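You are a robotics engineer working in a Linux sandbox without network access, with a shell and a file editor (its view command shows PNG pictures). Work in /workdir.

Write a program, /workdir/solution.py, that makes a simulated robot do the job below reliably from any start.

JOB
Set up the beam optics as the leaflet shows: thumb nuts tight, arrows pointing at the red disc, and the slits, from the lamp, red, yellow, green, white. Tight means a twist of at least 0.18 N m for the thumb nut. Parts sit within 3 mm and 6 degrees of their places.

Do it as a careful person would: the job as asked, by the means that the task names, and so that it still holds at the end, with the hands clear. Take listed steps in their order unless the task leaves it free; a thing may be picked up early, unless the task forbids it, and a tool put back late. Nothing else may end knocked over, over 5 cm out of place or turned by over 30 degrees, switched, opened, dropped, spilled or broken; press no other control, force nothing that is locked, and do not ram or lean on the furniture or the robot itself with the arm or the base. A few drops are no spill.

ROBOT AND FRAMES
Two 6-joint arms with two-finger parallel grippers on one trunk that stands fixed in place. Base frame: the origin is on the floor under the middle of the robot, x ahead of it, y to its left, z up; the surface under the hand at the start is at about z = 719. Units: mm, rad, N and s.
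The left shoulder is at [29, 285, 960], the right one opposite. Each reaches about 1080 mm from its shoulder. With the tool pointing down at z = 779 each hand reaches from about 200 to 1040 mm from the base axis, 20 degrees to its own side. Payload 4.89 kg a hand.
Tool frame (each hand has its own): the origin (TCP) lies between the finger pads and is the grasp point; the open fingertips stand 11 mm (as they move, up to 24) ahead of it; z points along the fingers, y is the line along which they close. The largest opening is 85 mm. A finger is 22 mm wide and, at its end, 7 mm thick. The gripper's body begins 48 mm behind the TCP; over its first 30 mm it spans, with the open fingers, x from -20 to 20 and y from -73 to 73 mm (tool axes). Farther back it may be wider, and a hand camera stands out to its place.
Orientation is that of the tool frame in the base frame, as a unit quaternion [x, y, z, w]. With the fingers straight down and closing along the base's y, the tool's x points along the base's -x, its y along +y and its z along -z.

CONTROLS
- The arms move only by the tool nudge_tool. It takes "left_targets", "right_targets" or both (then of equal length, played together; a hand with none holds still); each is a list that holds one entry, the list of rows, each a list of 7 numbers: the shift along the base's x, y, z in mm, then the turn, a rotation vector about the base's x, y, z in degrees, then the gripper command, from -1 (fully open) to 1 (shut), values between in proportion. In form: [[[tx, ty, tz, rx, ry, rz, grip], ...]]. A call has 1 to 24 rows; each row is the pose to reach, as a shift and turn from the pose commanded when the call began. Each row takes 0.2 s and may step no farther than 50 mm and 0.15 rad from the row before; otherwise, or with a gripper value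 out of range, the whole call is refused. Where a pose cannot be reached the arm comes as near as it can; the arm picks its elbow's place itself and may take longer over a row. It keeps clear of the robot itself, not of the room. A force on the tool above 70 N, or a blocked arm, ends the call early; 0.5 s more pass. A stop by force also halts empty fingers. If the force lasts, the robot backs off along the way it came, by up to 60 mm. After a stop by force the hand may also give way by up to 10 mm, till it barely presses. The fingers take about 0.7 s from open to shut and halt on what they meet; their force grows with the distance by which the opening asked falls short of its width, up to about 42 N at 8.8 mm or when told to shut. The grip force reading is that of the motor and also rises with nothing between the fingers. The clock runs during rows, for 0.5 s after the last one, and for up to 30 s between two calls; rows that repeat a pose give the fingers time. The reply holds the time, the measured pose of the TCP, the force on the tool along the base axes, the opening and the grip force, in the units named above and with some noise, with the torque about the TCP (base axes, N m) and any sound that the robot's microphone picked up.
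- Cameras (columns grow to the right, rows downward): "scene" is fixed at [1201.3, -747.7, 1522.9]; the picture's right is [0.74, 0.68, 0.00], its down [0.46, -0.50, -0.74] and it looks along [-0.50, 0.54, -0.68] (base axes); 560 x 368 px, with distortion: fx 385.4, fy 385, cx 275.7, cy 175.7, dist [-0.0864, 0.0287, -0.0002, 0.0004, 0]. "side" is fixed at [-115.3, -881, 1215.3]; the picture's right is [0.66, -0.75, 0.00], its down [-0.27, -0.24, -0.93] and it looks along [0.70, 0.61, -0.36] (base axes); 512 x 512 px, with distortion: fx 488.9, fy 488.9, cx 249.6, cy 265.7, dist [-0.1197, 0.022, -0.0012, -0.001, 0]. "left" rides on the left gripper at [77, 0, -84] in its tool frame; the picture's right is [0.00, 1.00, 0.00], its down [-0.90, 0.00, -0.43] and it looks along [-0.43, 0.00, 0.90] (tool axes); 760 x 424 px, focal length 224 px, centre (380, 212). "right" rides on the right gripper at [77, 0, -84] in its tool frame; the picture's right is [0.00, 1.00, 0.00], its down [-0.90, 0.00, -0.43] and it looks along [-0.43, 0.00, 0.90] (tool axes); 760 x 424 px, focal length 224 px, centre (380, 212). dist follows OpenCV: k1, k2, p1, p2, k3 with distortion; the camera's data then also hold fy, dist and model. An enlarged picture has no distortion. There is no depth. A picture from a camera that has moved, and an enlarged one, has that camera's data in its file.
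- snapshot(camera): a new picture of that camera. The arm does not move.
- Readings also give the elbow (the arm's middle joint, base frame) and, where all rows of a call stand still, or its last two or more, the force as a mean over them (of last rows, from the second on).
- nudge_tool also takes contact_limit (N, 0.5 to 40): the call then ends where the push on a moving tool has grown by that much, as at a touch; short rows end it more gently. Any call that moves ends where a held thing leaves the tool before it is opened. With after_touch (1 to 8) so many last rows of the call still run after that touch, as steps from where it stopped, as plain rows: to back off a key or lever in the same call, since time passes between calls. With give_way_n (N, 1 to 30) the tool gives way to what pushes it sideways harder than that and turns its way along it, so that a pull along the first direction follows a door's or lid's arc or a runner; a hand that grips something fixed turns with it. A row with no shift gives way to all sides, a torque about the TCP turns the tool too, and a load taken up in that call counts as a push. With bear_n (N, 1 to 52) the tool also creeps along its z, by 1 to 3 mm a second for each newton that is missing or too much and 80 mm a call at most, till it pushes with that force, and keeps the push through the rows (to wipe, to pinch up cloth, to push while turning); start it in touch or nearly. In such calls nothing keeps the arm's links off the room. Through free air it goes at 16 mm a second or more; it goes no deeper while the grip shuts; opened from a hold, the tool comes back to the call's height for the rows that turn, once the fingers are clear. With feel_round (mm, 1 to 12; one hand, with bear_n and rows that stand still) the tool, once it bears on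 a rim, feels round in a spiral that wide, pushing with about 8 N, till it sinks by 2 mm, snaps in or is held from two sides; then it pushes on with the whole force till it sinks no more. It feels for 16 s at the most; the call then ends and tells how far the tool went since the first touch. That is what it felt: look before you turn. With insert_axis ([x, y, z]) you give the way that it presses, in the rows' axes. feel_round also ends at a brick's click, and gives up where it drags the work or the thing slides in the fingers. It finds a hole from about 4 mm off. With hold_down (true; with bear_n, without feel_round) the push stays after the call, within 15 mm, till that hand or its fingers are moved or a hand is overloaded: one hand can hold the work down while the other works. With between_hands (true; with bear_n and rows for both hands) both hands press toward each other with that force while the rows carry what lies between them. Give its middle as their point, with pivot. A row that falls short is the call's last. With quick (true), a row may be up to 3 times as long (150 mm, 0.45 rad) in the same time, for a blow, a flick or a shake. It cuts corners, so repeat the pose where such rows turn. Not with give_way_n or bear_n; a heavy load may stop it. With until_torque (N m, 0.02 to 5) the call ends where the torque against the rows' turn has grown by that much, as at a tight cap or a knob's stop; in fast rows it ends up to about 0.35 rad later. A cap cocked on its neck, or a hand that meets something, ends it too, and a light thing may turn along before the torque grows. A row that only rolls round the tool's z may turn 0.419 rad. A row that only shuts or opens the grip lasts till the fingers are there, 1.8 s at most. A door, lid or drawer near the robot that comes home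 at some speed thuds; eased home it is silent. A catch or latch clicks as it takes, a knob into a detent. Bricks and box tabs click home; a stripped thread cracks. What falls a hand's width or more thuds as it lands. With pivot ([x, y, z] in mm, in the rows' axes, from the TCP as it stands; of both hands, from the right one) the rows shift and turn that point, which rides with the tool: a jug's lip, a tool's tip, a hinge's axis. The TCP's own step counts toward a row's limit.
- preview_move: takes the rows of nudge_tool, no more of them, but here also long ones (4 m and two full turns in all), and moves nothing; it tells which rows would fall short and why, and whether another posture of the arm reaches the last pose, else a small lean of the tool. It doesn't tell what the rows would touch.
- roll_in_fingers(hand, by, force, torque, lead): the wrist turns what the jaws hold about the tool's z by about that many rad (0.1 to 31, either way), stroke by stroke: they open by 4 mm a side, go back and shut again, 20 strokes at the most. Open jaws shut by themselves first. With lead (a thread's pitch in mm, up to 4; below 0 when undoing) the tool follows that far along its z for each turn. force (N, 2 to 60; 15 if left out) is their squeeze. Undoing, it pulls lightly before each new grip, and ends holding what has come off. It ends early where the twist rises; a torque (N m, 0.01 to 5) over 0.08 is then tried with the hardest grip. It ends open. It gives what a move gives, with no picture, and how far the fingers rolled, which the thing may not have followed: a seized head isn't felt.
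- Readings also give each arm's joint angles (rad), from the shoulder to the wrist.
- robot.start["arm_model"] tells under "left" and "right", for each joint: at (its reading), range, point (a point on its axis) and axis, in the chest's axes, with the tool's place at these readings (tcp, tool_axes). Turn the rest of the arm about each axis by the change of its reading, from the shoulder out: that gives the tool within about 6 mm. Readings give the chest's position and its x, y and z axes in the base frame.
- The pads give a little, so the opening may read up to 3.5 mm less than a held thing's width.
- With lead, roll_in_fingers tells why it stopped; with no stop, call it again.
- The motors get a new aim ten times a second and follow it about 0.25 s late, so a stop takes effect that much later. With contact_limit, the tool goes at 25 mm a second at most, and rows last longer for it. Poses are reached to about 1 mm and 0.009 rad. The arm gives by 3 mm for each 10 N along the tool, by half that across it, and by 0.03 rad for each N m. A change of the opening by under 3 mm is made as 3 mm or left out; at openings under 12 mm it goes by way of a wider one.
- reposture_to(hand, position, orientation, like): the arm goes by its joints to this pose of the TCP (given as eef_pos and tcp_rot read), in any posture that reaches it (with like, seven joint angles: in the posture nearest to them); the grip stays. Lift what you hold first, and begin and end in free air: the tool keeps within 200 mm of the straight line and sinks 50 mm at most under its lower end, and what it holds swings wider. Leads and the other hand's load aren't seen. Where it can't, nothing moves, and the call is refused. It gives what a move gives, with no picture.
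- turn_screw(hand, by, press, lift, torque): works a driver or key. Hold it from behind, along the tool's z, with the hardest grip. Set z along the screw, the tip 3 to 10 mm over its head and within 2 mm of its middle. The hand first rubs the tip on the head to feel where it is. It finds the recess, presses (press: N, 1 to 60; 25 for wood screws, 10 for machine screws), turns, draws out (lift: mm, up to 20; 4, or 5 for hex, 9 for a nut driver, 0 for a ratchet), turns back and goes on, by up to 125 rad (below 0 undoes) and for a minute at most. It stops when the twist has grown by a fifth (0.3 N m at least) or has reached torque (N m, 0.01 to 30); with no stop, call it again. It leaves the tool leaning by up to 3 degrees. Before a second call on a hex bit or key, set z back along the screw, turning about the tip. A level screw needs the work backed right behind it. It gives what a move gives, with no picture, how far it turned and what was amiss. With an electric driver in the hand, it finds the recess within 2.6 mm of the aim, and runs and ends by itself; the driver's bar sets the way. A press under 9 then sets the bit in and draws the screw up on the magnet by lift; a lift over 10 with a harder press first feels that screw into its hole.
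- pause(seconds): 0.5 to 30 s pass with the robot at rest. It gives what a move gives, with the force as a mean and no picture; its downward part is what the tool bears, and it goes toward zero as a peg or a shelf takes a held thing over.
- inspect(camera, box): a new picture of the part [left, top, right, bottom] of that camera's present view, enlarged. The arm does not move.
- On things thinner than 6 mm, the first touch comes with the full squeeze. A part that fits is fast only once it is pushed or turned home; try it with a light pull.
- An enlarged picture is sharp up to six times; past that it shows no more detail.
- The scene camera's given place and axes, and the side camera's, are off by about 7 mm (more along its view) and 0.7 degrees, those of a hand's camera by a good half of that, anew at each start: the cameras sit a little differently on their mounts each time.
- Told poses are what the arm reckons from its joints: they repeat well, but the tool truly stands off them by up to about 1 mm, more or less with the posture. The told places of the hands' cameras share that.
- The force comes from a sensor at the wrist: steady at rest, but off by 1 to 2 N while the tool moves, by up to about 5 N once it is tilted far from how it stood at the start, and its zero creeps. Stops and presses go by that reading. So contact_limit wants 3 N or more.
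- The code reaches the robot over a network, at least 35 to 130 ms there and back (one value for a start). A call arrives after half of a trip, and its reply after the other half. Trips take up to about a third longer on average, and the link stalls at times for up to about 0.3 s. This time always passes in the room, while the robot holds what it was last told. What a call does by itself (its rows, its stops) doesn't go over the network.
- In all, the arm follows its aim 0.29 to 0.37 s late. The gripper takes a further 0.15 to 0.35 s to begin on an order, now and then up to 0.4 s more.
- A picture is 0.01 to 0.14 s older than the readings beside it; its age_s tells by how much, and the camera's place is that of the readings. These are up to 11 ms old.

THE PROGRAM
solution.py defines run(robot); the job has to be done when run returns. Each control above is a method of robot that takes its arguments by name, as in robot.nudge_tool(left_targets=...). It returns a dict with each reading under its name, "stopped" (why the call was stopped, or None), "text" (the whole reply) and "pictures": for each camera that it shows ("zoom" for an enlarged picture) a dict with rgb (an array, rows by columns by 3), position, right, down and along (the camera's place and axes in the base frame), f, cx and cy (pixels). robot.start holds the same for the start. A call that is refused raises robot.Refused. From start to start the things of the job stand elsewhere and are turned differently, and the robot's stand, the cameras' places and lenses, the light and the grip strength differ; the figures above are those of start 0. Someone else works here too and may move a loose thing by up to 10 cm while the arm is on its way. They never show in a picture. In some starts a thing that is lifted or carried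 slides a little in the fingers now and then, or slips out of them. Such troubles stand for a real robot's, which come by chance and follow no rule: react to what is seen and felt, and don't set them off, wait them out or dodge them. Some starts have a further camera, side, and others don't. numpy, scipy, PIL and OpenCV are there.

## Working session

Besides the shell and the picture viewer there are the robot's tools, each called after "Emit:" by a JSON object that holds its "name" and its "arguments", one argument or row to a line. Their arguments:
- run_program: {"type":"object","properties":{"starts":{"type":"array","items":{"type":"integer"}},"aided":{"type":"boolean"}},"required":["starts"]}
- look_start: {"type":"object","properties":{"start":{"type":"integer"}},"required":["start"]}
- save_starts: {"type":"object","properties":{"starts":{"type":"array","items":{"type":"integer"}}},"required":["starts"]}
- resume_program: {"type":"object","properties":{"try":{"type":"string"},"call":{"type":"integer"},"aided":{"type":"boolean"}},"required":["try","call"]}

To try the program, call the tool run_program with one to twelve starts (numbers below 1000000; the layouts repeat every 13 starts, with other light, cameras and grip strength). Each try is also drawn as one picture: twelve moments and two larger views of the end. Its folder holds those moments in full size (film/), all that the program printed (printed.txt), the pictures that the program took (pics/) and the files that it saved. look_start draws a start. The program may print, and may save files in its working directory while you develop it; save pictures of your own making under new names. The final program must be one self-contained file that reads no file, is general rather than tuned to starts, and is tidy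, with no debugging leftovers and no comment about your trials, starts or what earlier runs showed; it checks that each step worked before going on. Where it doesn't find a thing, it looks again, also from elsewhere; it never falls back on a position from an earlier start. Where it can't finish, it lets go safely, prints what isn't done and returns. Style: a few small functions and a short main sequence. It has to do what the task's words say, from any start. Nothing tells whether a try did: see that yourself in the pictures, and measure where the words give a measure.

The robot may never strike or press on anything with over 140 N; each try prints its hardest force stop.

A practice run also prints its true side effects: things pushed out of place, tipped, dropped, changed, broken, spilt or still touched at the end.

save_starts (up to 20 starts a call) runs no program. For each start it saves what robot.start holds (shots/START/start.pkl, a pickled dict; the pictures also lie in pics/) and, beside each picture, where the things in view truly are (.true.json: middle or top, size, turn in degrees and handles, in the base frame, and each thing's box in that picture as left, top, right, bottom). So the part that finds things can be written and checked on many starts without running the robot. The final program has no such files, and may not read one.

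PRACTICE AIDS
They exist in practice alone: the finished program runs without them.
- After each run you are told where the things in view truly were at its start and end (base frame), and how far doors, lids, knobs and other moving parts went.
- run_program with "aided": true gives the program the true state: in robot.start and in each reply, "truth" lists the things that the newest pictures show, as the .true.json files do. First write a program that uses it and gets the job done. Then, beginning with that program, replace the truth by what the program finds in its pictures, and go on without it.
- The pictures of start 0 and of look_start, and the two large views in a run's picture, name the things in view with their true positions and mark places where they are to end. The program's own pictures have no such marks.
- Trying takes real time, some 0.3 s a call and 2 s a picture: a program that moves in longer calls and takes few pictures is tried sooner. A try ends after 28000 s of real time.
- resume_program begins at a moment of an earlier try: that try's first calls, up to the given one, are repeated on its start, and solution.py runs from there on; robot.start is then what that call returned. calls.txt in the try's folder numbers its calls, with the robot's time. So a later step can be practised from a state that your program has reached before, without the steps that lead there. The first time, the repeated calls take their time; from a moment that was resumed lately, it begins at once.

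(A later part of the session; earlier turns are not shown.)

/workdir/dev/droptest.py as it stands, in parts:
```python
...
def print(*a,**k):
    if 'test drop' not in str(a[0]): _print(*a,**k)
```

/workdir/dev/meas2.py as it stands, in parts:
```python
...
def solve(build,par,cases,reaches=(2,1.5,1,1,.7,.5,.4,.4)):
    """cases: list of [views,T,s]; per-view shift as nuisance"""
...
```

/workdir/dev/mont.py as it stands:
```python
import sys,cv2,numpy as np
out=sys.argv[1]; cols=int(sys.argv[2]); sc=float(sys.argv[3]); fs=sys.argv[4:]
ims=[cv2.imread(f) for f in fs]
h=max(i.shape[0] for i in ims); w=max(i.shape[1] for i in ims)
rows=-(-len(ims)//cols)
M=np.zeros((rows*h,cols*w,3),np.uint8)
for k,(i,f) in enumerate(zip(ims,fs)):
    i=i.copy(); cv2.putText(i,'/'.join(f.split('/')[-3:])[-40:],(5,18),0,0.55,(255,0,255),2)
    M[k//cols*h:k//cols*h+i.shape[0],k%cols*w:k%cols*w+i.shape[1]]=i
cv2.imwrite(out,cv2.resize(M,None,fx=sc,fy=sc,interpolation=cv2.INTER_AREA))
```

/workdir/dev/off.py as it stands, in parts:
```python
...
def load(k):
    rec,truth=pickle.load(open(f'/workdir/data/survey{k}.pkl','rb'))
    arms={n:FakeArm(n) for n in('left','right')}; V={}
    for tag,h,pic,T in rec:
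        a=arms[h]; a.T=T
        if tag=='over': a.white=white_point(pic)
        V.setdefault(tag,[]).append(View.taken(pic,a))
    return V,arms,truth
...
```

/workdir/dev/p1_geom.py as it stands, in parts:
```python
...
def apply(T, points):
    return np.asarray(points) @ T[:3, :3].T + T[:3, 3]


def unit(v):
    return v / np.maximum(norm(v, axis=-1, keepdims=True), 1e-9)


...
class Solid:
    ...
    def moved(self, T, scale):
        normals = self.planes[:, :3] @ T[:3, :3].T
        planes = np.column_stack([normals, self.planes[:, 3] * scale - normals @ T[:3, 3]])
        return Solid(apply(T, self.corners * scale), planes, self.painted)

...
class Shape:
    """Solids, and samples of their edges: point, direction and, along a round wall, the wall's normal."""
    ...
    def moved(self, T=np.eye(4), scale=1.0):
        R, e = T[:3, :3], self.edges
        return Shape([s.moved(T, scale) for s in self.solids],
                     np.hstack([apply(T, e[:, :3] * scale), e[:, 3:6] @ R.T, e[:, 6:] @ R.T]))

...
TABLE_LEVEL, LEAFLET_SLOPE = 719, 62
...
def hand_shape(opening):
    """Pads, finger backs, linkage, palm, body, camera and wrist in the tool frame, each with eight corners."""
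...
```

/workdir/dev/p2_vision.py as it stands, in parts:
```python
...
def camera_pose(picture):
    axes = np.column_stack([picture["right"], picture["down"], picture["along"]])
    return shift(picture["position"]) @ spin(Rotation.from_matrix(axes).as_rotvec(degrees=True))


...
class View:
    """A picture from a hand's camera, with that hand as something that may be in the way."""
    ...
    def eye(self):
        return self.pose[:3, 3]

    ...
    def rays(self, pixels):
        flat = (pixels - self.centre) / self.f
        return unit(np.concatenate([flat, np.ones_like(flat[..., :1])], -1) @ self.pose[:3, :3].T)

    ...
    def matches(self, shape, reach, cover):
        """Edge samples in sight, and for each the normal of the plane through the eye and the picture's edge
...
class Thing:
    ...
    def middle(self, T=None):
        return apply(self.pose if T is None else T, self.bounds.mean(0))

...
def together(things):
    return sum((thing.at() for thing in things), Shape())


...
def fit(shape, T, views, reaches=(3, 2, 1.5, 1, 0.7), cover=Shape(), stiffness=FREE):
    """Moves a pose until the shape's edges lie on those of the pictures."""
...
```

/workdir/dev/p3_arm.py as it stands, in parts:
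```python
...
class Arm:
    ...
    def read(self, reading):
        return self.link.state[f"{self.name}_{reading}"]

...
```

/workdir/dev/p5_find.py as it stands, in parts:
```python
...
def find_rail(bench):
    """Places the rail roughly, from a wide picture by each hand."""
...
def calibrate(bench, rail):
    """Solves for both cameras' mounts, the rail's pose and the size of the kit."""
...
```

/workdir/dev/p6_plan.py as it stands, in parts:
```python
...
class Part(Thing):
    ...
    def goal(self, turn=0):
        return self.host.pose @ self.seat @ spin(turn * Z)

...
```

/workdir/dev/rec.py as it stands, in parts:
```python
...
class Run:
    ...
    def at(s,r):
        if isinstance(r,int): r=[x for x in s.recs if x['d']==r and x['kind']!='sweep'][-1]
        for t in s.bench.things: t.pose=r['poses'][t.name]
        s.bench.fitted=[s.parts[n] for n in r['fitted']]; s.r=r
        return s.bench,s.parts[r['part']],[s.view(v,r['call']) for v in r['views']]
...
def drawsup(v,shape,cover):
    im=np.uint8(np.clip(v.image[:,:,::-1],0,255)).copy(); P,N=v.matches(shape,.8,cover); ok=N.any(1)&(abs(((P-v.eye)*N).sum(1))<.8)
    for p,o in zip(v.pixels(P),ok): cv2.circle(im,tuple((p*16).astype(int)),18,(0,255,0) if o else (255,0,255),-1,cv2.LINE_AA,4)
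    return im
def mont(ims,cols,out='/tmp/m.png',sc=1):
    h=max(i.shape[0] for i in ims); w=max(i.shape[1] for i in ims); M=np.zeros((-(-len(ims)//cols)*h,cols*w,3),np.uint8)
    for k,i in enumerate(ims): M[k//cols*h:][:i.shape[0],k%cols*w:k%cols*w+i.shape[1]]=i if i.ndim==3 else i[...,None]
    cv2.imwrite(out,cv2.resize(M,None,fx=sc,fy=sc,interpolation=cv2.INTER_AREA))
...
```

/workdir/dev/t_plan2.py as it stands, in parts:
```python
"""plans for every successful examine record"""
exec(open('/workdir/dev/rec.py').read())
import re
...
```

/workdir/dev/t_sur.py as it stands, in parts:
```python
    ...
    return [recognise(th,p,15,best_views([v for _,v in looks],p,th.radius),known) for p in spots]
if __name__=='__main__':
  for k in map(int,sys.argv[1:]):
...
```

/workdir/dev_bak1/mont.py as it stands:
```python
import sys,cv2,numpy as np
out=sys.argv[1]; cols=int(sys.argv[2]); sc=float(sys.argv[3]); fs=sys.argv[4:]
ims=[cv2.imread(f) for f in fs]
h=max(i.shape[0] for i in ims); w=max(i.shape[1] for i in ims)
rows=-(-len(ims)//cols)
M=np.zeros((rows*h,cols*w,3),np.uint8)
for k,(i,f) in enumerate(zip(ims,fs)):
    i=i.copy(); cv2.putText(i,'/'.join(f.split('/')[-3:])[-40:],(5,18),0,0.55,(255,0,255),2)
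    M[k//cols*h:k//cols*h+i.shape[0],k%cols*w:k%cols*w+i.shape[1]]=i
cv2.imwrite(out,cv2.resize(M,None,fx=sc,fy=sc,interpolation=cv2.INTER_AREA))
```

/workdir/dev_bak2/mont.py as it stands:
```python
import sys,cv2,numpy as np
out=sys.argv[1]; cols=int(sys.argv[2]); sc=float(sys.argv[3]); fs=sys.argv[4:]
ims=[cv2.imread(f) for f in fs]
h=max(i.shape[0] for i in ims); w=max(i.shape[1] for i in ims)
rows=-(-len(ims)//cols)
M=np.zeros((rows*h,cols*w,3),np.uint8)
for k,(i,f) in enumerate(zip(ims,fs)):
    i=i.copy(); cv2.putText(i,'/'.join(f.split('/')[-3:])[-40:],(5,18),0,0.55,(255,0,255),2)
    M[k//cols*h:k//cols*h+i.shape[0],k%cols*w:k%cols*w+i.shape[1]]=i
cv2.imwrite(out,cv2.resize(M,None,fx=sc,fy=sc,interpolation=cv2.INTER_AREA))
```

View /tmp/m.png

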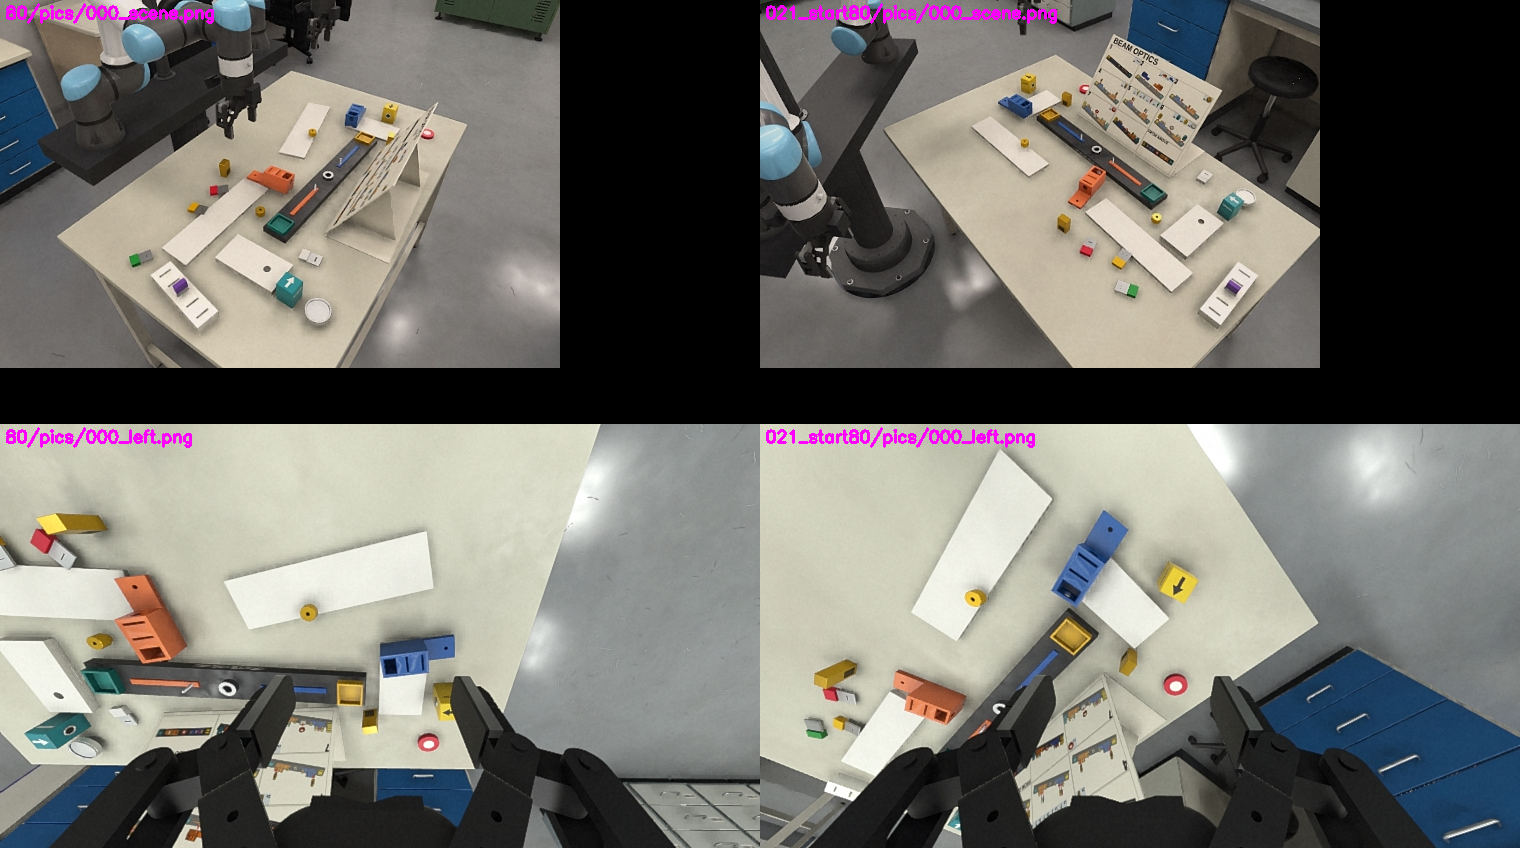

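```bash
cd /workdir && cat dev/t_cal.py | head -40; python - <<'EOF'
import pickle,glob,numpy as np
from scipy.spatial.transform import Rotation as R
np.set_printoptions(precision=2,suppress=True,linewidth=200)
for d in sorted(glob.glob('runs/02[01]*/state.pkl')):
    s=pickle.load(open(d,'rb')); print(d[5:16],round(s['scale'],3),round(s['level'],1),s['rail'][:3,3],*[np.r_[m[:3,3],R.from_matrix(m[:3,:3]).as_rotvec(degrees=True)] for m in s['mounts']])
s=pickle.load(open('runs/021_start83/state.pkl','rb'))
for k in s['strokes']: print(k)
EOF
grep -A16 "^thumb nut of the orange" runs/021_start83/log.txt | head -20; cd runs/021_start78; python ../../dev/mont.py /tmp/m.png 1 1 d008* d020* d033*
```

```text
exec(open('/workdir/dev/off.py').read())
RAIL=rail_shape()
def find_rail(views,z):
    found=[]
    for scale in (0.9,0.95,1,1.05,1.1):
        rail=Thing('rail',RAIL.moved(scale=scale),'dark',2)
        plane=shift(800,0,z)
        found.append((*Search(rail,views,plane,330,5).ranked([plane@spin(yaw*Z) for yaw in range(-130,-49,2)])[0],scale))
    return max(found,key=lambda f:f[0])
def twist(x): return shift(x[:3])@spin(x[3:])
def calibrate(views,hands,T,scale):
    rail=Thing('rail',RAIL.moved(scale=scale),'dark',2); sights=[]; sup=[]
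    for v in views:
        G=Search(rail,[v],T,25,2).ranked([T@shift(0,0,z)@spin(yaw*Z) for z in (-24,-12,0,12,24) for yaw in (-1.5,0,1.5)])[0][1]
        G=fit(rail.shape,G,[v],(4,3,2,1.5,1,.7))
        p,n=v.matches(rail.at(G),.7,Shape()); ok=n.any(1)&(abs(((p-v.eye)*n).sum(1))<.5)
        sup.append(ok.mean())
        sights.append((apply(inv(G),p[ok])/scale,n[ok]@v.pose[:3,:3]))
    def misfit(x):
        r=[(apply(inv(v.pose@twist(x[6*h:][:6]))@T@twist(x[12:18]*[1,1,1,0,0,1]),p*x[18])*n).sum(1) for v,h,(p,n) in zip(views,hands,sights)]
        return np.concatenate(r+[x[:18]*np.r_[[.3,.3,.15,3,3,3]*2,0,0,0,10,10,0]])
    res=least_squares(misfit,np.r_[np.zeros(18),scale],loss='soft_l1',f_scale=.5); x=res.x
    print('  sup',np.array(sup),'res',np.median(abs(res.fun)).round(3))
    return T@twist(x[12:18]*[1,1,1,0,0,1]),x[18],[twist(x[:6]),twist(x[6:12])],x
out={}
for k in map(int,sys.argv[1:]):
    V,arms,truth=load(k); t0=time.time()
    r=[t for t in truth if t['name']=='optics rail'][0]
    sc,T,s=find_rail(V['over'],740)
    print(k,round(sc,2),T[:3,3],turn_between(np.eye(4),T)[2],s,'| true',r['centre'][:2],r['yaw'],round(r['size'][0]/530,3),r['foot_top_z'][0],round(time.time()-t0,1))
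    T,s,m,x=calibrate(V['cal'],[0]*5+[1]*5,T,s)
    print('  err',T[:3,3]-[*r['centre'][:2],r['foot_top_z'][0]+21.5*s],turn_between(spin(r['yaw']*Z),T),round(s*530-r['size'][0],2),x[:6],x[6:12],round(time.time()-t0,1))
    pickle.dump((T,s,m),open(f'data/cal{k}.pkl','wb'))
020_start66 0.958 712.5 [872.22 178.81 733.4 ] [ 0.82  4.51 -4.18  0.14  0.29  0.27] [ 3.99 -2.07  0.9   0.16 -0.16 -0.09]
020_start67 1.029 711.3 [ 741.25 -126.77  733.84] [-2.92  1.52  3.36 -0.02  0.11  0.27] [ 2.1  -3.67  1.61 -0.16  0.01  0.01]
020_start70 0.986 719.8 [906.06  80.15 741.86] [-0.15  3.25 -1.91  0.08 -0.04  0.27] [-0.08  0.15  7.11 -0.44  0.08  0.21]
020_start71 0.949 715.7 [912.14 135.58 735.98] [-1.71  1.12 -6.51  0.16  0.35  0.11] [ 0.35 -2.65  4.77 -0.23 -0.21  0.21]
020_start73 1.047 717.1 [ 898.04 -106.98  740.64] [-2.35  1.5  -0.78 -0.61 -0.04  0.29] [-0.42  0.68 -4.61  0.15  0.12 -0.42]
020_start74 0.943 720.6 [864.59 135.46 741.52] [-4.48  3.92  3.28 -0.06  0.05 -0.1 ] [-0.07 -2.85 -0.93  0.18  0.47 -0.03]
020_start77 1.074 712.4 [875.35 103.44 736.25] [ 0.36  0.42  9.11 -0.02  0.27 -0.37] [ 1.64  1.13  4.17 -0.27  0.31  0.11]
021_start78 0.936 719.6 [ 798.22 -129.62  739.92] [ 1.11  2.37  3.76  0.14  0.13 -0.06] [ 4.56 -4.97 -7.2   0.22 -0.02 -0.45]
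021_start79 0.961 711.5 [869.82 177.53 733.43] [-2.29 -0.15  3.68 -0.31  0.18  0.03] [-2.36 -5.45  2.5  -0.38 -0.06  0.67]
021_start81 0.933 719.5 [ 860.64 -111.44  740.4 ] [ 0.18  1.69  0.38 -0.14 -0.2   0.04] [ 2.84 -0.34  2.17 -0.33 -0.1   0.32]
021_start82 1.069 710.8 [ 778.92 -146.48  734.28] [ 0.05 -2.71  6.17  0.36 -0.33  0.05] [ 0.5  -1.55 -0.93  0.65  0.01  0.19]
021_start83 0.986 719.6 [903.32  78.52 741.14] [-2.14 -0.54 -4.24 -0.22  0.24 -0.04] [ 1.59 -2.35 -8.18 -0.16 -0.15 -0.06]
021_start84 0.956 715.3 [910.76 136.36 736.48] [-2.19 -2.52 -2.23 -0.35  0.27  0.22] [-1.68 -5.07  2.77 -0.28  0.3  -0.39]
([0.0, 0.0], [1.4, -4.9, 0.1], 0.01, False)
([0.1, -0.3], [0.1, -5.9, 1.3], 0.0, False)
([0.1, -0.7], [2.3, -6.6, -0.2], 0.0, False)
([0.2, -1.1], [1.4, -3.1, 1.8], 0.01, False)
([0.3, -1.4], [1.4, -2.5, -0.1], 0.01, False)
([0.4, -1.5], [-4.2, 3.6, 1.6], 0.01, False)
([0.1, -1.4], [-5.0, 6.2, -0.1], -0.02, False)
([-0.2, -1.0], [-0.7, 4.2, -0.2], 0.0, False)
([-0.2, -0.8], [0.2, 5.4, 0.2], 0.0, False)
([-0.2, -0.5], [7.1, 2.3, 1.9], 0.0, False)
([0.3, -0.3], [4.0, -1.2, -0.1], 0.02, False)
([0.5, -0.4], [1.1, -2.1, 3.0], 0.02, False)
([0.6, -0.6], [-3.5, -3.9, -3.1], 0.04, False)
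([0.4, -0.8], [-0.5, 0.4, 1.4], -0.22, True)
([0.0, 0.0], [2.5, -4.0, 1.2], 0.09, False)
([0.2, -0.2], [-0.5, -2.0, 1.6], 0.12, True)
([0.8, 0.4], [-8.4, -17.2, 5.3], 0.09, False)
([0.3, -0.5], [-1.5, -1.5, 0.4], 0.06, True)
([1.1, 0.1], [-11.4, -11.3, 5.8], 0.0, False)
([0.4, -0.6], [2.2, -10.8, -0.8], 0.02, False)
([0.5, -1.2], [6.0, -12.8, 8.3], 0.04, False)
([0.9, -2.0], [-6.9, -16.9, -0.3], 0.08, False)
([0.6, -3.0], [-10.4, -15.8, 7.9], 0.06, False)
([-0.0, -3.9], [-0.8, -0.6, 0.8], 0.04, True)
([0.7, -3.2], [-12.2, -9.9, 2.5], 0.05, False)
([-0.0, -3.8], [1.3, -7.8, 3.2], 0.08, False)
([0.1, -4.2], [4.8, -6.1, 0.2], 0.03, False)
([0.4, -4.6], [0.6, -0.3, 1.2], 0.08, True)
([1.2, -3.9], [-10.4, -13.0, 3.7], 0.02, False)
([0.7, -4.6], [1.8, -13.5, 2.3], 0.05, False)
([0.7, -5.4], [-0.9, -1.0, 0.3], 0.04, True)
([1.0, -5.2], [-7.2, -18.7, 3.5], 0.05, False)
([0.6, -6.3], [-2.4, -0.7, 1.0], 0.05, True)
([1.3, -5.9], [-7.1, -16.7, 4.9], 0.06, False)
([1.0, -6.9], [-1.1, -1.1, 1.4], 0.05, True)
([1.5, -6.5], [-6.8, -14.7, 4.0], -0.05, False)
([1.1, -7.4], [-2.0, -1.2, 1.3], 0.09, True)
([1.5, -7.2], [-9.5, -11.0, 3.7], 0.05, False)
([1.0, -7.9], [-2.6, -17.0, -0.3], 0.07, False)
([0.8, -8.9], [2.5, -14.5, 5.1], 0.1, False)
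thumb nut of the orange housing 591.0 173
  examine 0.92 d14 [ 799. -102.  731.] tilt 1
  take right cost 58 w 25 lean 14/15 like 0.86 [-0.1 -0.  -0. ]
  in hand 0.76 [-0.1  0.3 -0.1] [ 0.1 -0.3  0. ] host [356, 472, [-0.4, -0.2, -0.1], -0.0]
  in hand 0.77 [0.  0.1 0. ] [-0. -0.  0.] host [361, 457, [-0.0, 0.1, -0.0], 0.1]
  down [ 0.2 -0.7  6.7]
  examine 0.89 d17 [913.   9. 768.] tilt 1
  seated? [-0.  -0.7  6.7] 0.8 [1276, 1416, [0.6, 0.1, -0.2], -0.0]
  stroke right 135 lean 30
  torques [ 0.    0.03  0.02  0.03  0.05  0.06  0.1  -0.02]
  torques [-0.05 -0.07 -0.07 -0.09 -0.09 -0.08 -0.05 -0.2 ]
  torques [ 0.01 -0.04 -0.05 -0.01 -0.06 -0.02 -0.04 -0.03]
  torques [-0.03  0.    0.02  0.01  0.01 -0.04 -0.02 -0.03]
  torques [ 0.01 -0.04 -0.03 -0.06 -0.08 -0.12 -0.06  0.  ]
  torques [ 0.02  0.08  0.   -0.02  0.03 -0.01 -0.04 -0.07]
  torques [ 0.04 -0.02 -0.03 -0.08 -0.01 -0.04 -0.01 -0.02]
  torques [ 0.07  0.04  0.03 -0.03 -0.07 -0.09 -0.04 -0.05]
```

View /tmp/m.png

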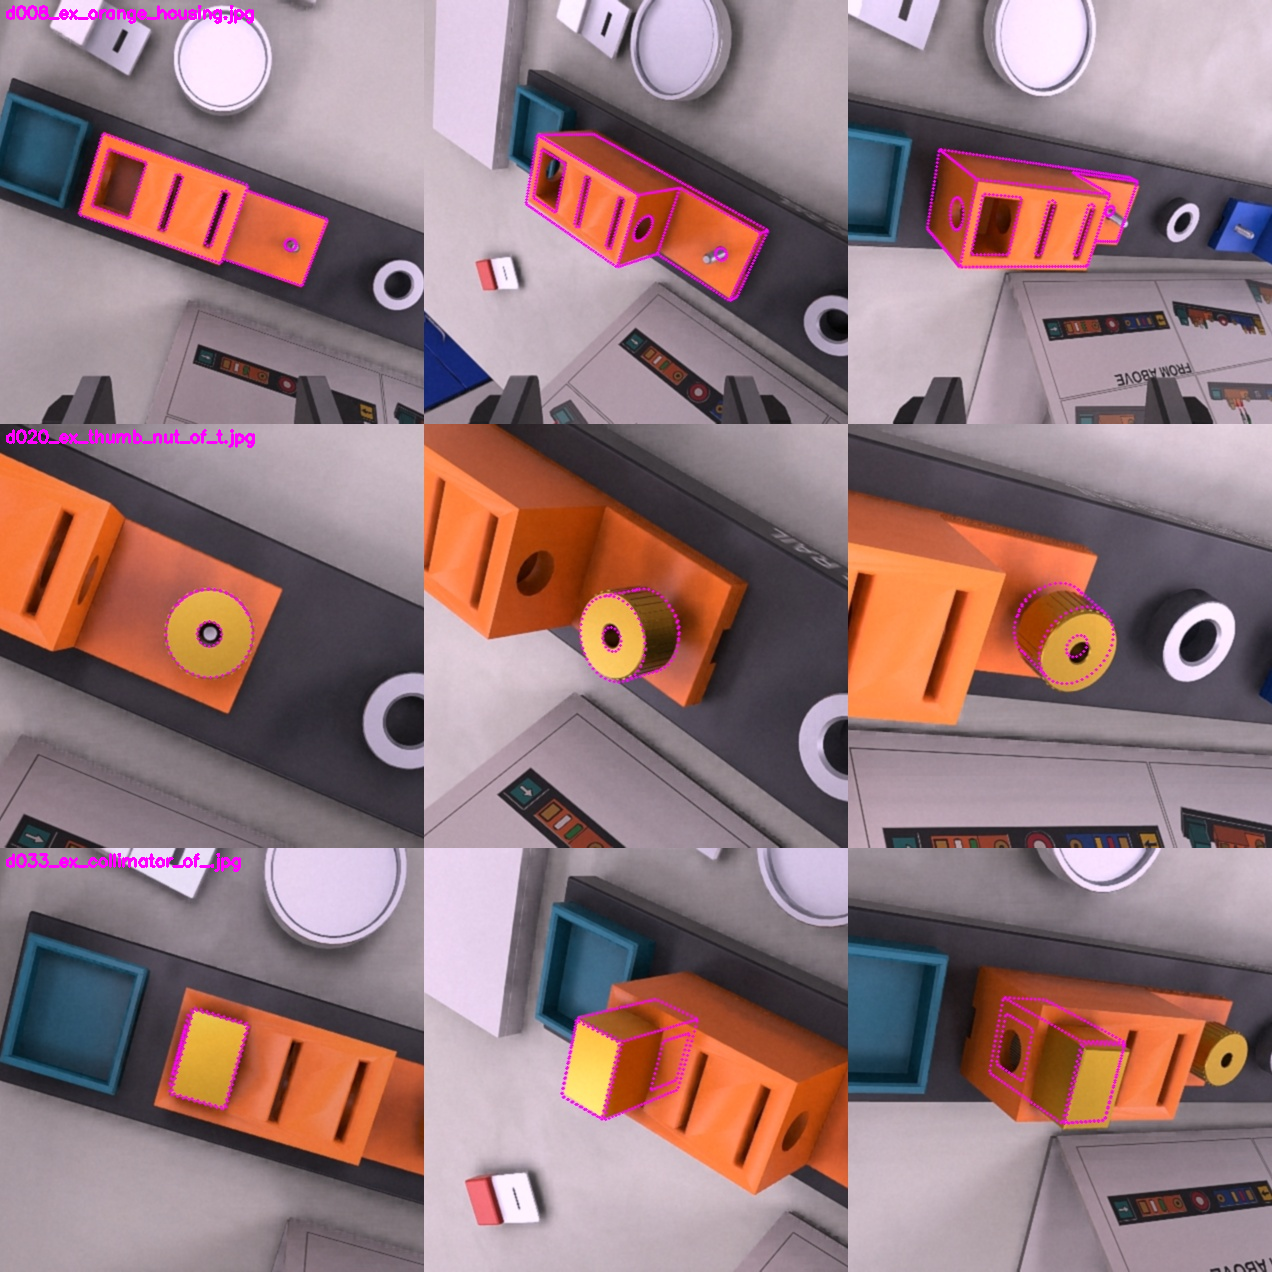

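```bash
cd /workdir && cat > dev/t_cal2.py <<'EOF'
exec(open('/workdir/dev/rec.py').read())
def replay(tag,show=False):
    R=Run(tag); b=R.bench; it=iter(R.pics); V=[]
    snaps=iter([(f[:-5],json.load(open(f))) for f in sorted(glob.glob(R.dir+'/pics/0[0-9][0-9]_[lr]*t.json')) if '/000_' not in f])
    for a in b.arms:
        a.mount=np.eye(4)
        def picture(spot=None,radius=0,a=a):
            name,j=next(snaps if spot is None else it); pose=camera_pose(j)
            v=View(cv2.GaussianBlur(np.float32(cv2.imread(name+'.png')[:,:,::-1]/a.white),(0,0),.8),pose@a.mount,j['f'],np.array([j['cx'],j['cy']])-.5,Shape(hand_shape(85).solids[:7]).moved(pose@inv(a.camera)))
            if spot is not None: V.append((a,pose,v))
            return v
        a.picture=picture
    b.go=b.travel=lambda *a:None; b.level=TABLE_LEVEL
    t=time.time(); rough=find_rail(b); s0=b.scale; p0=rough.pose[:3,3].copy(); rail=calibrate(b,rough); sup=[]; ims=[]
    for a,pose,v in V:
        v.pose=pose@a.mount; P,N=v.matches(rail.at(),.7,Shape()); sup.append((N.any(1)&(abs(((P-v.eye)*N).sum(1))<.5)).mean()); ims.append(drawsup(v,rail.at(),Shape()))
    print(tag,s0,(p0-rail.pose[:3,3]).round(),round(b.scale,3),rail.pose[:3,3].round(1),np.array(sup),round(time.time()-t),flush=True)
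    if show: mont(ims,3,sc=.75)
    return R,V,rail
if __name__=='__main__':
    for tag in sys.argv[1:]: replay(tag,len(sys.argv)==2)
EOF
python dev/t_cal2.py 021_start79 021_start81 021_start83; python dev/t_cal2.py 021_start78
```

```text
021_start79 0.9 [-10.   2.   8.] 0.961 [870.3 177.6 732.2] [0.7  0.64 0.53 0.57 0.66 0.58 0.47 0.44 0.6  0.59] 7
021_start81 0.9 [-6.  1.  1.] 0.933 [ 861.3 -111.4  739.6] [0.64 0.58 0.53 0.44 0.64 0.66 0.51 0.55 0.54 0.6 ] 7
021_start83 0.95 [-1.  0. -0.] 0.986 [906.5  79.9 740.7] [0.68 0.61 0.56 0.48 0.64 0.63 0.45 0.53 0.53 0.57] 7
021_start78 0.95 [ 1. -4.  1.] 0.936 [ 799.1 -131.   739.8] [0.72 0.58 0.52 0.49 0.64 0.67 0.52 0.56 0.54 0.63] 7
```

View /tmp/m.png

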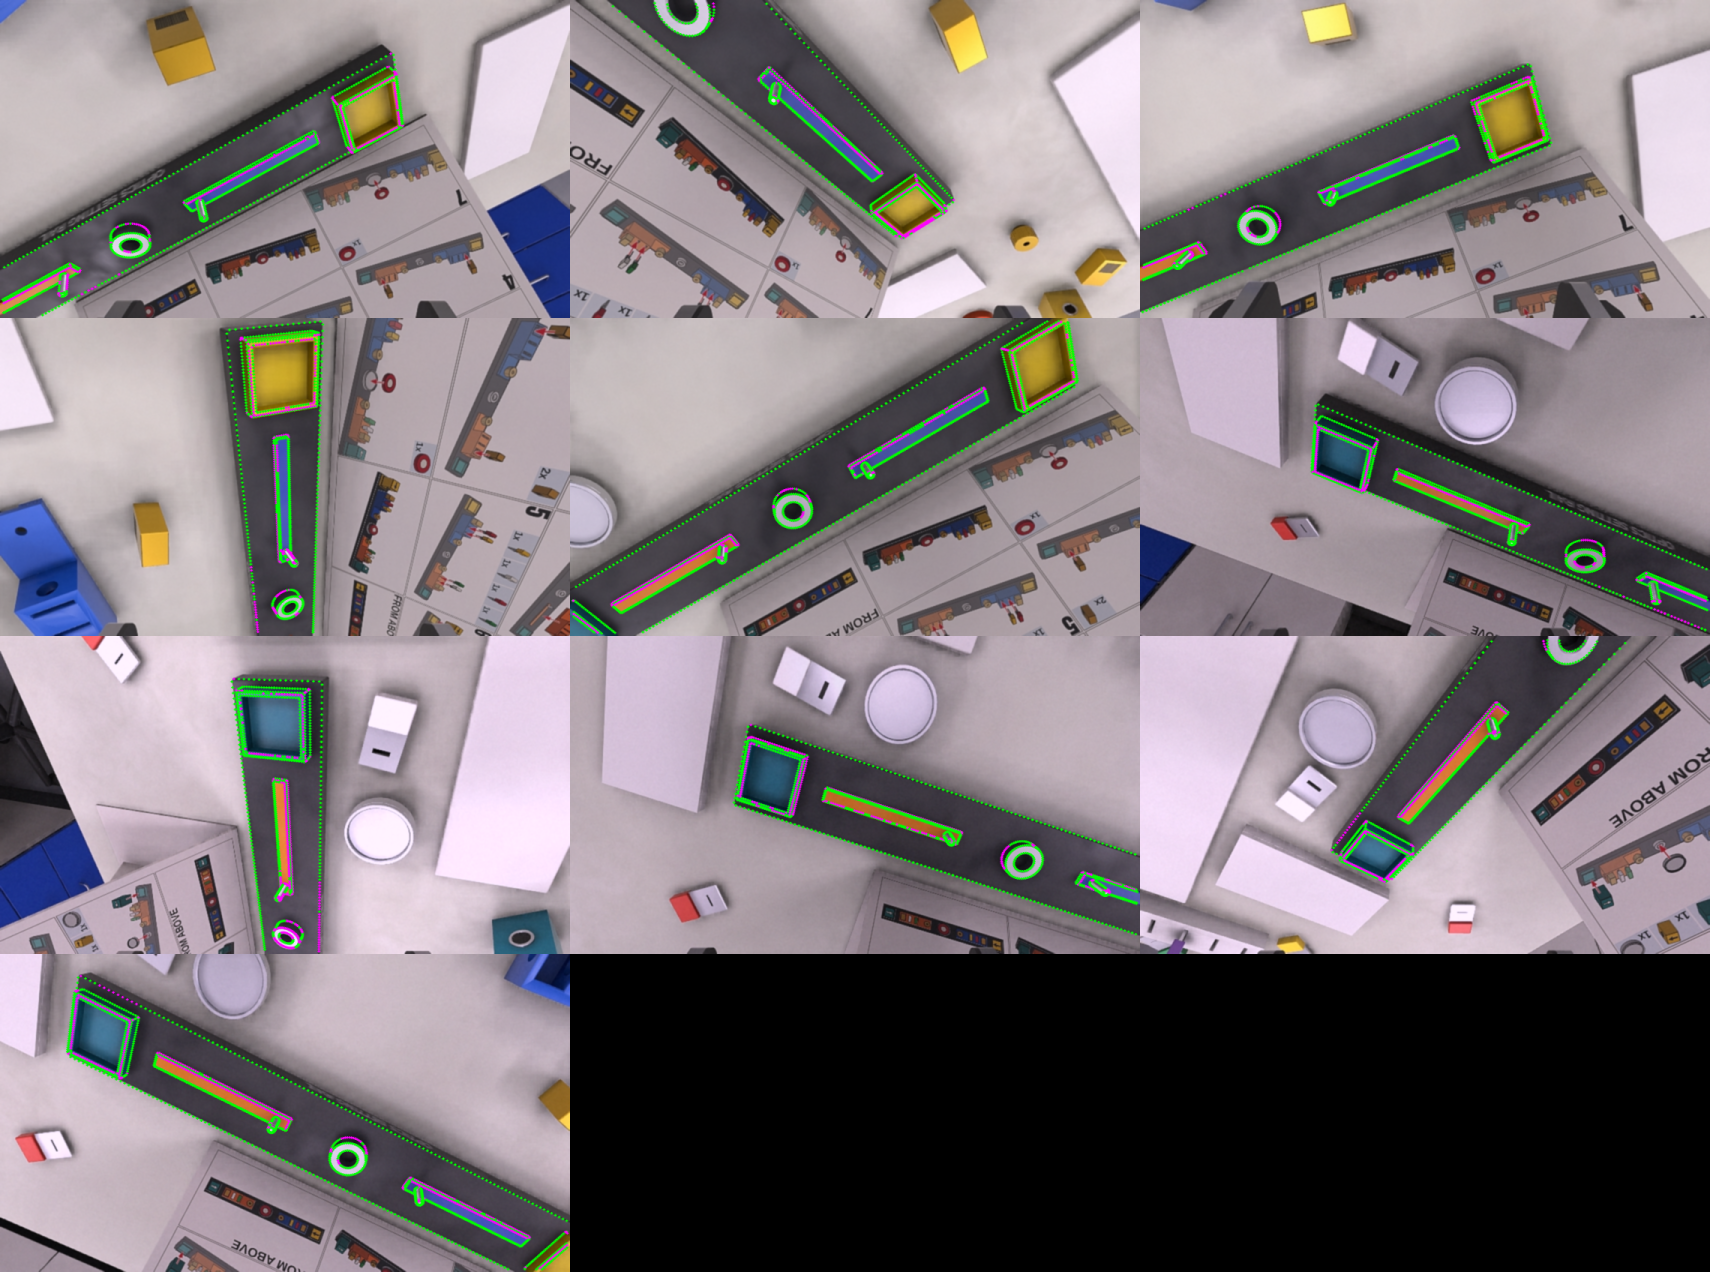

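```bash
cd /workdir && cat > /tmp/t5.py <<'EOF'
exec(open('/workdir/dev/rec.py').read())
for tag in sys.argv[1:]:
  R=Run(tag); print(tag); n=0
  for r in R.recs:
    if r['kind']!='examine' or len(r['views'])<3: continue
    if 'orange housing' not in r['fitted']: continue
    p=R.parts[r['part']]
    for t in R.bench.things: t.pose=r['poses'][t.name]
    if norm(p.middle()-p.middle(p.goal()))>12: continue
    n+=1
    if n%3: continue
    b,p,views=R.at(r)
    shape=together([b.rail]+b.fitted); m=p.middle(); rays=[]
    for v in views:
        T=fit(shape,np.eye(4),[v],(4,3,3,2,1.5,1,.7),stiffness=np.diag([.05,.05,.05,100,100,100])); rays.append(unit(apply(T,m)-v.eye))
    A=[np.eye(3)-np.outer(d,d) for d in rays]; P=np.linalg.solve(sum(A),sum(a@v.eye for a,v in zip(A,views)))
    print(r['d'],p.name[:10],(P-m).round(1),*[f"| {((a@(v.eye-P))@v.pose[:3,:3])[:2].round(1)} {(v.eye-m).round().astype(int)} {np.degrees(np.arctan2(*v.pose[1::-1,0])):.0f}" for a,v in zip(A,views)])
EOF
python /tmp/t5.py 021_start78 021_start81
```

```text
021_start78
20 thumb nut  [-0.9  0.2  1. ] | [-0.   0.1] [ -7   2 267] 107 | [ 0.6 -1.2] [-92 150 199] 107 | [-0.   1.3] [ -93 -145  204] 107
28 collimator [-0.7  0.2 -0.3] | [-0.2  0.4] [-67 -34 257] 121 | [ 0.2 -0.6] [-155   85  199] 121 | [0.2 0.2] [  -8 -170  204] 122
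34 collimator [ 0.5 -0.4 -0.2] | [ 0.2 -0.1] [ -8   3 267] 100 | [ 0.4 -1.2] [-92 149 200] 100 | [-0.   1.4] [ -92 -144  205] 100
37 collimator [ 0.4 -0.5 -0.2] | [ 0.  -0.2] [ -7   4 266] 100 | [ 0.6 -1.2] [-92 149 201] 101 | [0.1 1.5] [ -92 -143  205] 100
40 collimator [ 0.6 -0.4 -0.4] | [-0.2 -0.2] [ -7   3 266] 100 | [0.5 1.1] [ -36 -165  206] 100 | [ 0.3 -1. ] [-137  113  199] 100
44 collimator [ 0.3 -0.5 -0.3] | [-0.  -0.2] [ -7   4 267] 100 | [ 0.6 -1. ] [-91 149 201] 101 | [0.1 1.3] [ -93 -144  204] 100
56 yellow sli [-1.9  1.1 -0.4] | [-0.1 -0. ] [-75 -11 255] 118 | [0.3 1.3] [ -66 -159  203] 119 | [ 0.5 -1.2] [-167   57  200] 119
68 lamp [-1.4  0.3  0.3] | [ 1.2 -0.8] [  0   4 256] 136 | [-0.   0.4] [-152   56  199] 67 | [ 1.1 -0. ] [ 58 153 198] -3
82 red disc [-0.5  0.   0.4] | [1.  1.2] [ -5  -7 266] -179 | [-0.4 -0.9] [-167   58  199] 112 | [-0.7  1.5] [ -66 -158  205] 112
87 collimator [-0.8 -0.8 -0.2] | [0.9 0.2] [-49  43 249] 63 | [-0.4  0. ] [-152  -58  199] 63 | [-0.6 -0.2] [-53 156 197] 63
90 red slit c [-1.1  0.5  0.4] | [ 0.1 -0.2] [-73 -23 256] 120 | [0.6 1.9] [ -37 -167  204] 120 | [ 0.3 -1.7] [-175   30  198] 120
93 green slit [ 0.5 -0.3  0.4] | [-0.4 -0.1] [ -6   3 267] 104 | [0.5 1.1] [ -38 -166  205] 104 | [ 0.4 -1. ] [-137  111  201] 104
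101 green slit [ 0.4 -0.4 -0.2] | [-0.2 -0.1] [ -7   3 266] 104 | [0.5 1.2] [ -38 -166  206] 104 | [ 0.4 -1.1] [-138  111  200] 104
021_start81
17 thumb nut  [-0.3 -0.7  0.3] | [-0.  -0.2] [ -4   1 257] 177 | [ 0.2 -0.2] [-145   85  195] 106 | [0.2 0.3] [ -83 -141  199] 107
26 collimator [ 0.2 -0.2 -0.2] | [ 0.1 -0.5] [ -3   1 257] 170 | [0.4 0. ] [-83 146 196] 100 | [0.3 0.2] [ -83 -141  199] 100
38 white slit [-0.6  0.  -0.3] | [ 0.2 -0.1] [ -3   0 258] 172 | [0.1 0. ] [-84 146 195] 102 | [0.  0.2] [ -83 -142  199] 102
53 sensor [-0.8 -0.1 -0. ] | [ 0.  -0.2] [ -4   0 257] 166 | [ 0.2 -0.3] [-84 146 196] 97 | [0.1 0.4] [ -82 -141  199] 96
62 collimator [-1.1 -0.9 -0.1] | [-0.3 -0.3] [-33  60 252] 136 | [ 0.1 -0.1] [-143  -85  200] 65 | [ 0.3 -0. ] [-83 145 200] 66
65 yellow sli [ 0.  -0.4 -0.9] | [-0.2 -0.2] [-32  60 251] 132 | [ 0.1 -0.2] [-167   -2  200] 63 | [0.1 0.1] [-82 144 201] 63
```

```bash
cd /workdir; grep -h -E "stroke|tight after" runs/01[5-8]*/log.txt runs/021*/log.txt | paste - - | sed 's/  */ /g' | sort -k5,5n -k3,3n | cut -c1-90 | column -c 200
```

```text
(no output)
```

```bash
cd /workdir && cat > dev/t_nuts.py <<'EOF'
import glob,pickle,re,sys,numpy as np
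for d in sorted(x for a in sys.argv[1:] for x in glob.glob(f'/workdir/runs/{a}*')):
    try: S=pickle.load(open(d+'/state.pkl','rb'))['strokes']
    except Exception: continue
    L=[l.split() for l in open(d+'/log.txt') if l.startswith('  stroke')]
    if not S or not L: continue
    cuts=[0]+[i for i in range(1,len(S)) if S[i][0]==[0,0] and (S[i-1][3] or np.abs(S[i-1][0]).max()>1.2)]+[len(S)]
    out=[]
    for l,a,b in zip(L,cuts,cuts[1:]):
        F=np.array([s[1] for s in S[a:b]]); f=np.linalg.norm(F[:,:2],axis=1)
        out.append(f"{l[1][0]} {l[2]}/{l[4]} n{b-a}={int(l[2])*(b-a)} snug{sum(s[3] for s in S[a:b])} F{np.median(f):.0f},{f.max():.0f} Fz{np.median(F[:,2]):.0f} {S[b-1][0]}")
    print(d.split('/')[-1],' | '.join(out))
EOF
python dev/t_nuts.py 01 021
```

```text
015_start0 r 180/0 n14=2520 snug1 F4,7 Fz4 [-0.0, 0.0] | r 180/0 n14=2520 snug1 F4,5 Fz2 [0.0, -0.1]
017_start44 l 180/0 n13=2340 snug1 F7,18 Fz2 [-0.5, 0.5] | l 120/15 n3=360 snug1 F5,6 Fz1 [0.2, -0.2]
017_start45 l 180/0 n33=5940 snug2 F8,14 Fz1 [-0.0, 0.1]
017_start46 l 180/0 n33=5940 snug2 F13,16 Fz2 [-0.2, 0.1]
017_start50 l 180/0 n28=5040 snug3 F3,8 Fz2 [-0.1, 0.0]
018_start53 l 180/0 n14=2520 snug1 F7,12 Fz-0 [0.9, -1.4] | l 180/0 n14=2520 snug1 F4,7 Fz0 [0.5, 0.3]
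018_start54 r 180/0 n10=1800 snug1 F3,4 Fz2 [0.3, -0.3] | r 180/0 n10=1800 snug1 F2,4 Fz0 [0.4, -0.2]
018_start55 r 180/0 n15=2700 snug1 F6,10 Fz1 [-1.6, 1.3] | r 180/0 n15=2700 snug1 F5,13 Fz1 [0.5, 1.5]
018_start56 r 180/0 n11=1980 snug1 F3,5 Fz-0 [0.3, -0.5] | r 180/0 n11=1980 snug1 F3,9 Fz-0 [0.4, 0.2]
018_start59 l 180/0 n14=2520 snug1 F1,5 Fz0 [-0.5, -0.3] | r 180/0 n15=2700 snug1 F11,14 Fz1 [-0.3, 1.9]
018_start60 r 135/15 n16=2160 snug1 F3,11 Fz-1 [0.3, 0.3] | r 180/0 n12=2160 snug1 F6,8 Fz0 [-0.8, -0.8]
018_start61 l 180/0 n15=2700 snug1 F3,5 Fz-1 [0.0, -0.2] | l 180/0 n15=2700 snug2 F7,12 Fz-1 [0.8, 1.2]
018_start62 l 180/0 n13=2340 snug1 F3,5 Fz0 [0.1, 0.4] | l 150/15 n16=2400 snug1 F2,5 Fz1 [0.2, -0.1]
018_start64 l 180/0 n13=2340 snug1 F4,7 Fz1 [-0.5, 0.1] | l 180/0 n13=2340 snug1 F5,8 Fz1 [0.4, -0.3]
021_start78 r 180/0 n14=2520 snug1 F6,12 Fz1 [-0.4, -0.3] | r 180/0 n14=2520 snug1 F8,15 Fz1 [-1.1, -1.5]
021_start79 l 180/0 n14=2520 snug1 F2,6 Fz0 [0.0, 0.4] | l 180/0 n14=2520 snug1 F1,5 Fz1 [0.2, 0.8]
021_start81 r 180/0 n15=2700 snug1 F1,4 Fz1 [0.2, -0.3] | r 180/0 n15=2700 snug1 F4,8 Fz2 [0.2, 0.4]
021_start82 r 180/0 n11=1980 snug1 F6,10 Fz0 [-0.3, 0.5] | r 180/0 n11=1980 snug1 F5,7 Fz2 [-0.5, -0.1]
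021_start83 l 180/0 n14=2520 snug1 F5,8 Fz0 [0.4, -0.8] | r 135/30 n26=3510 snug8 F14,20 Fz2 [0.8, -8.9]
021_start84 l 180/0 n13=2340 snug1 F5,7 Fz1 [0.2, -0.1] | l 165/15 n17=2805 snug1 F10,15 Fz1 [0.7, 1.2]
```

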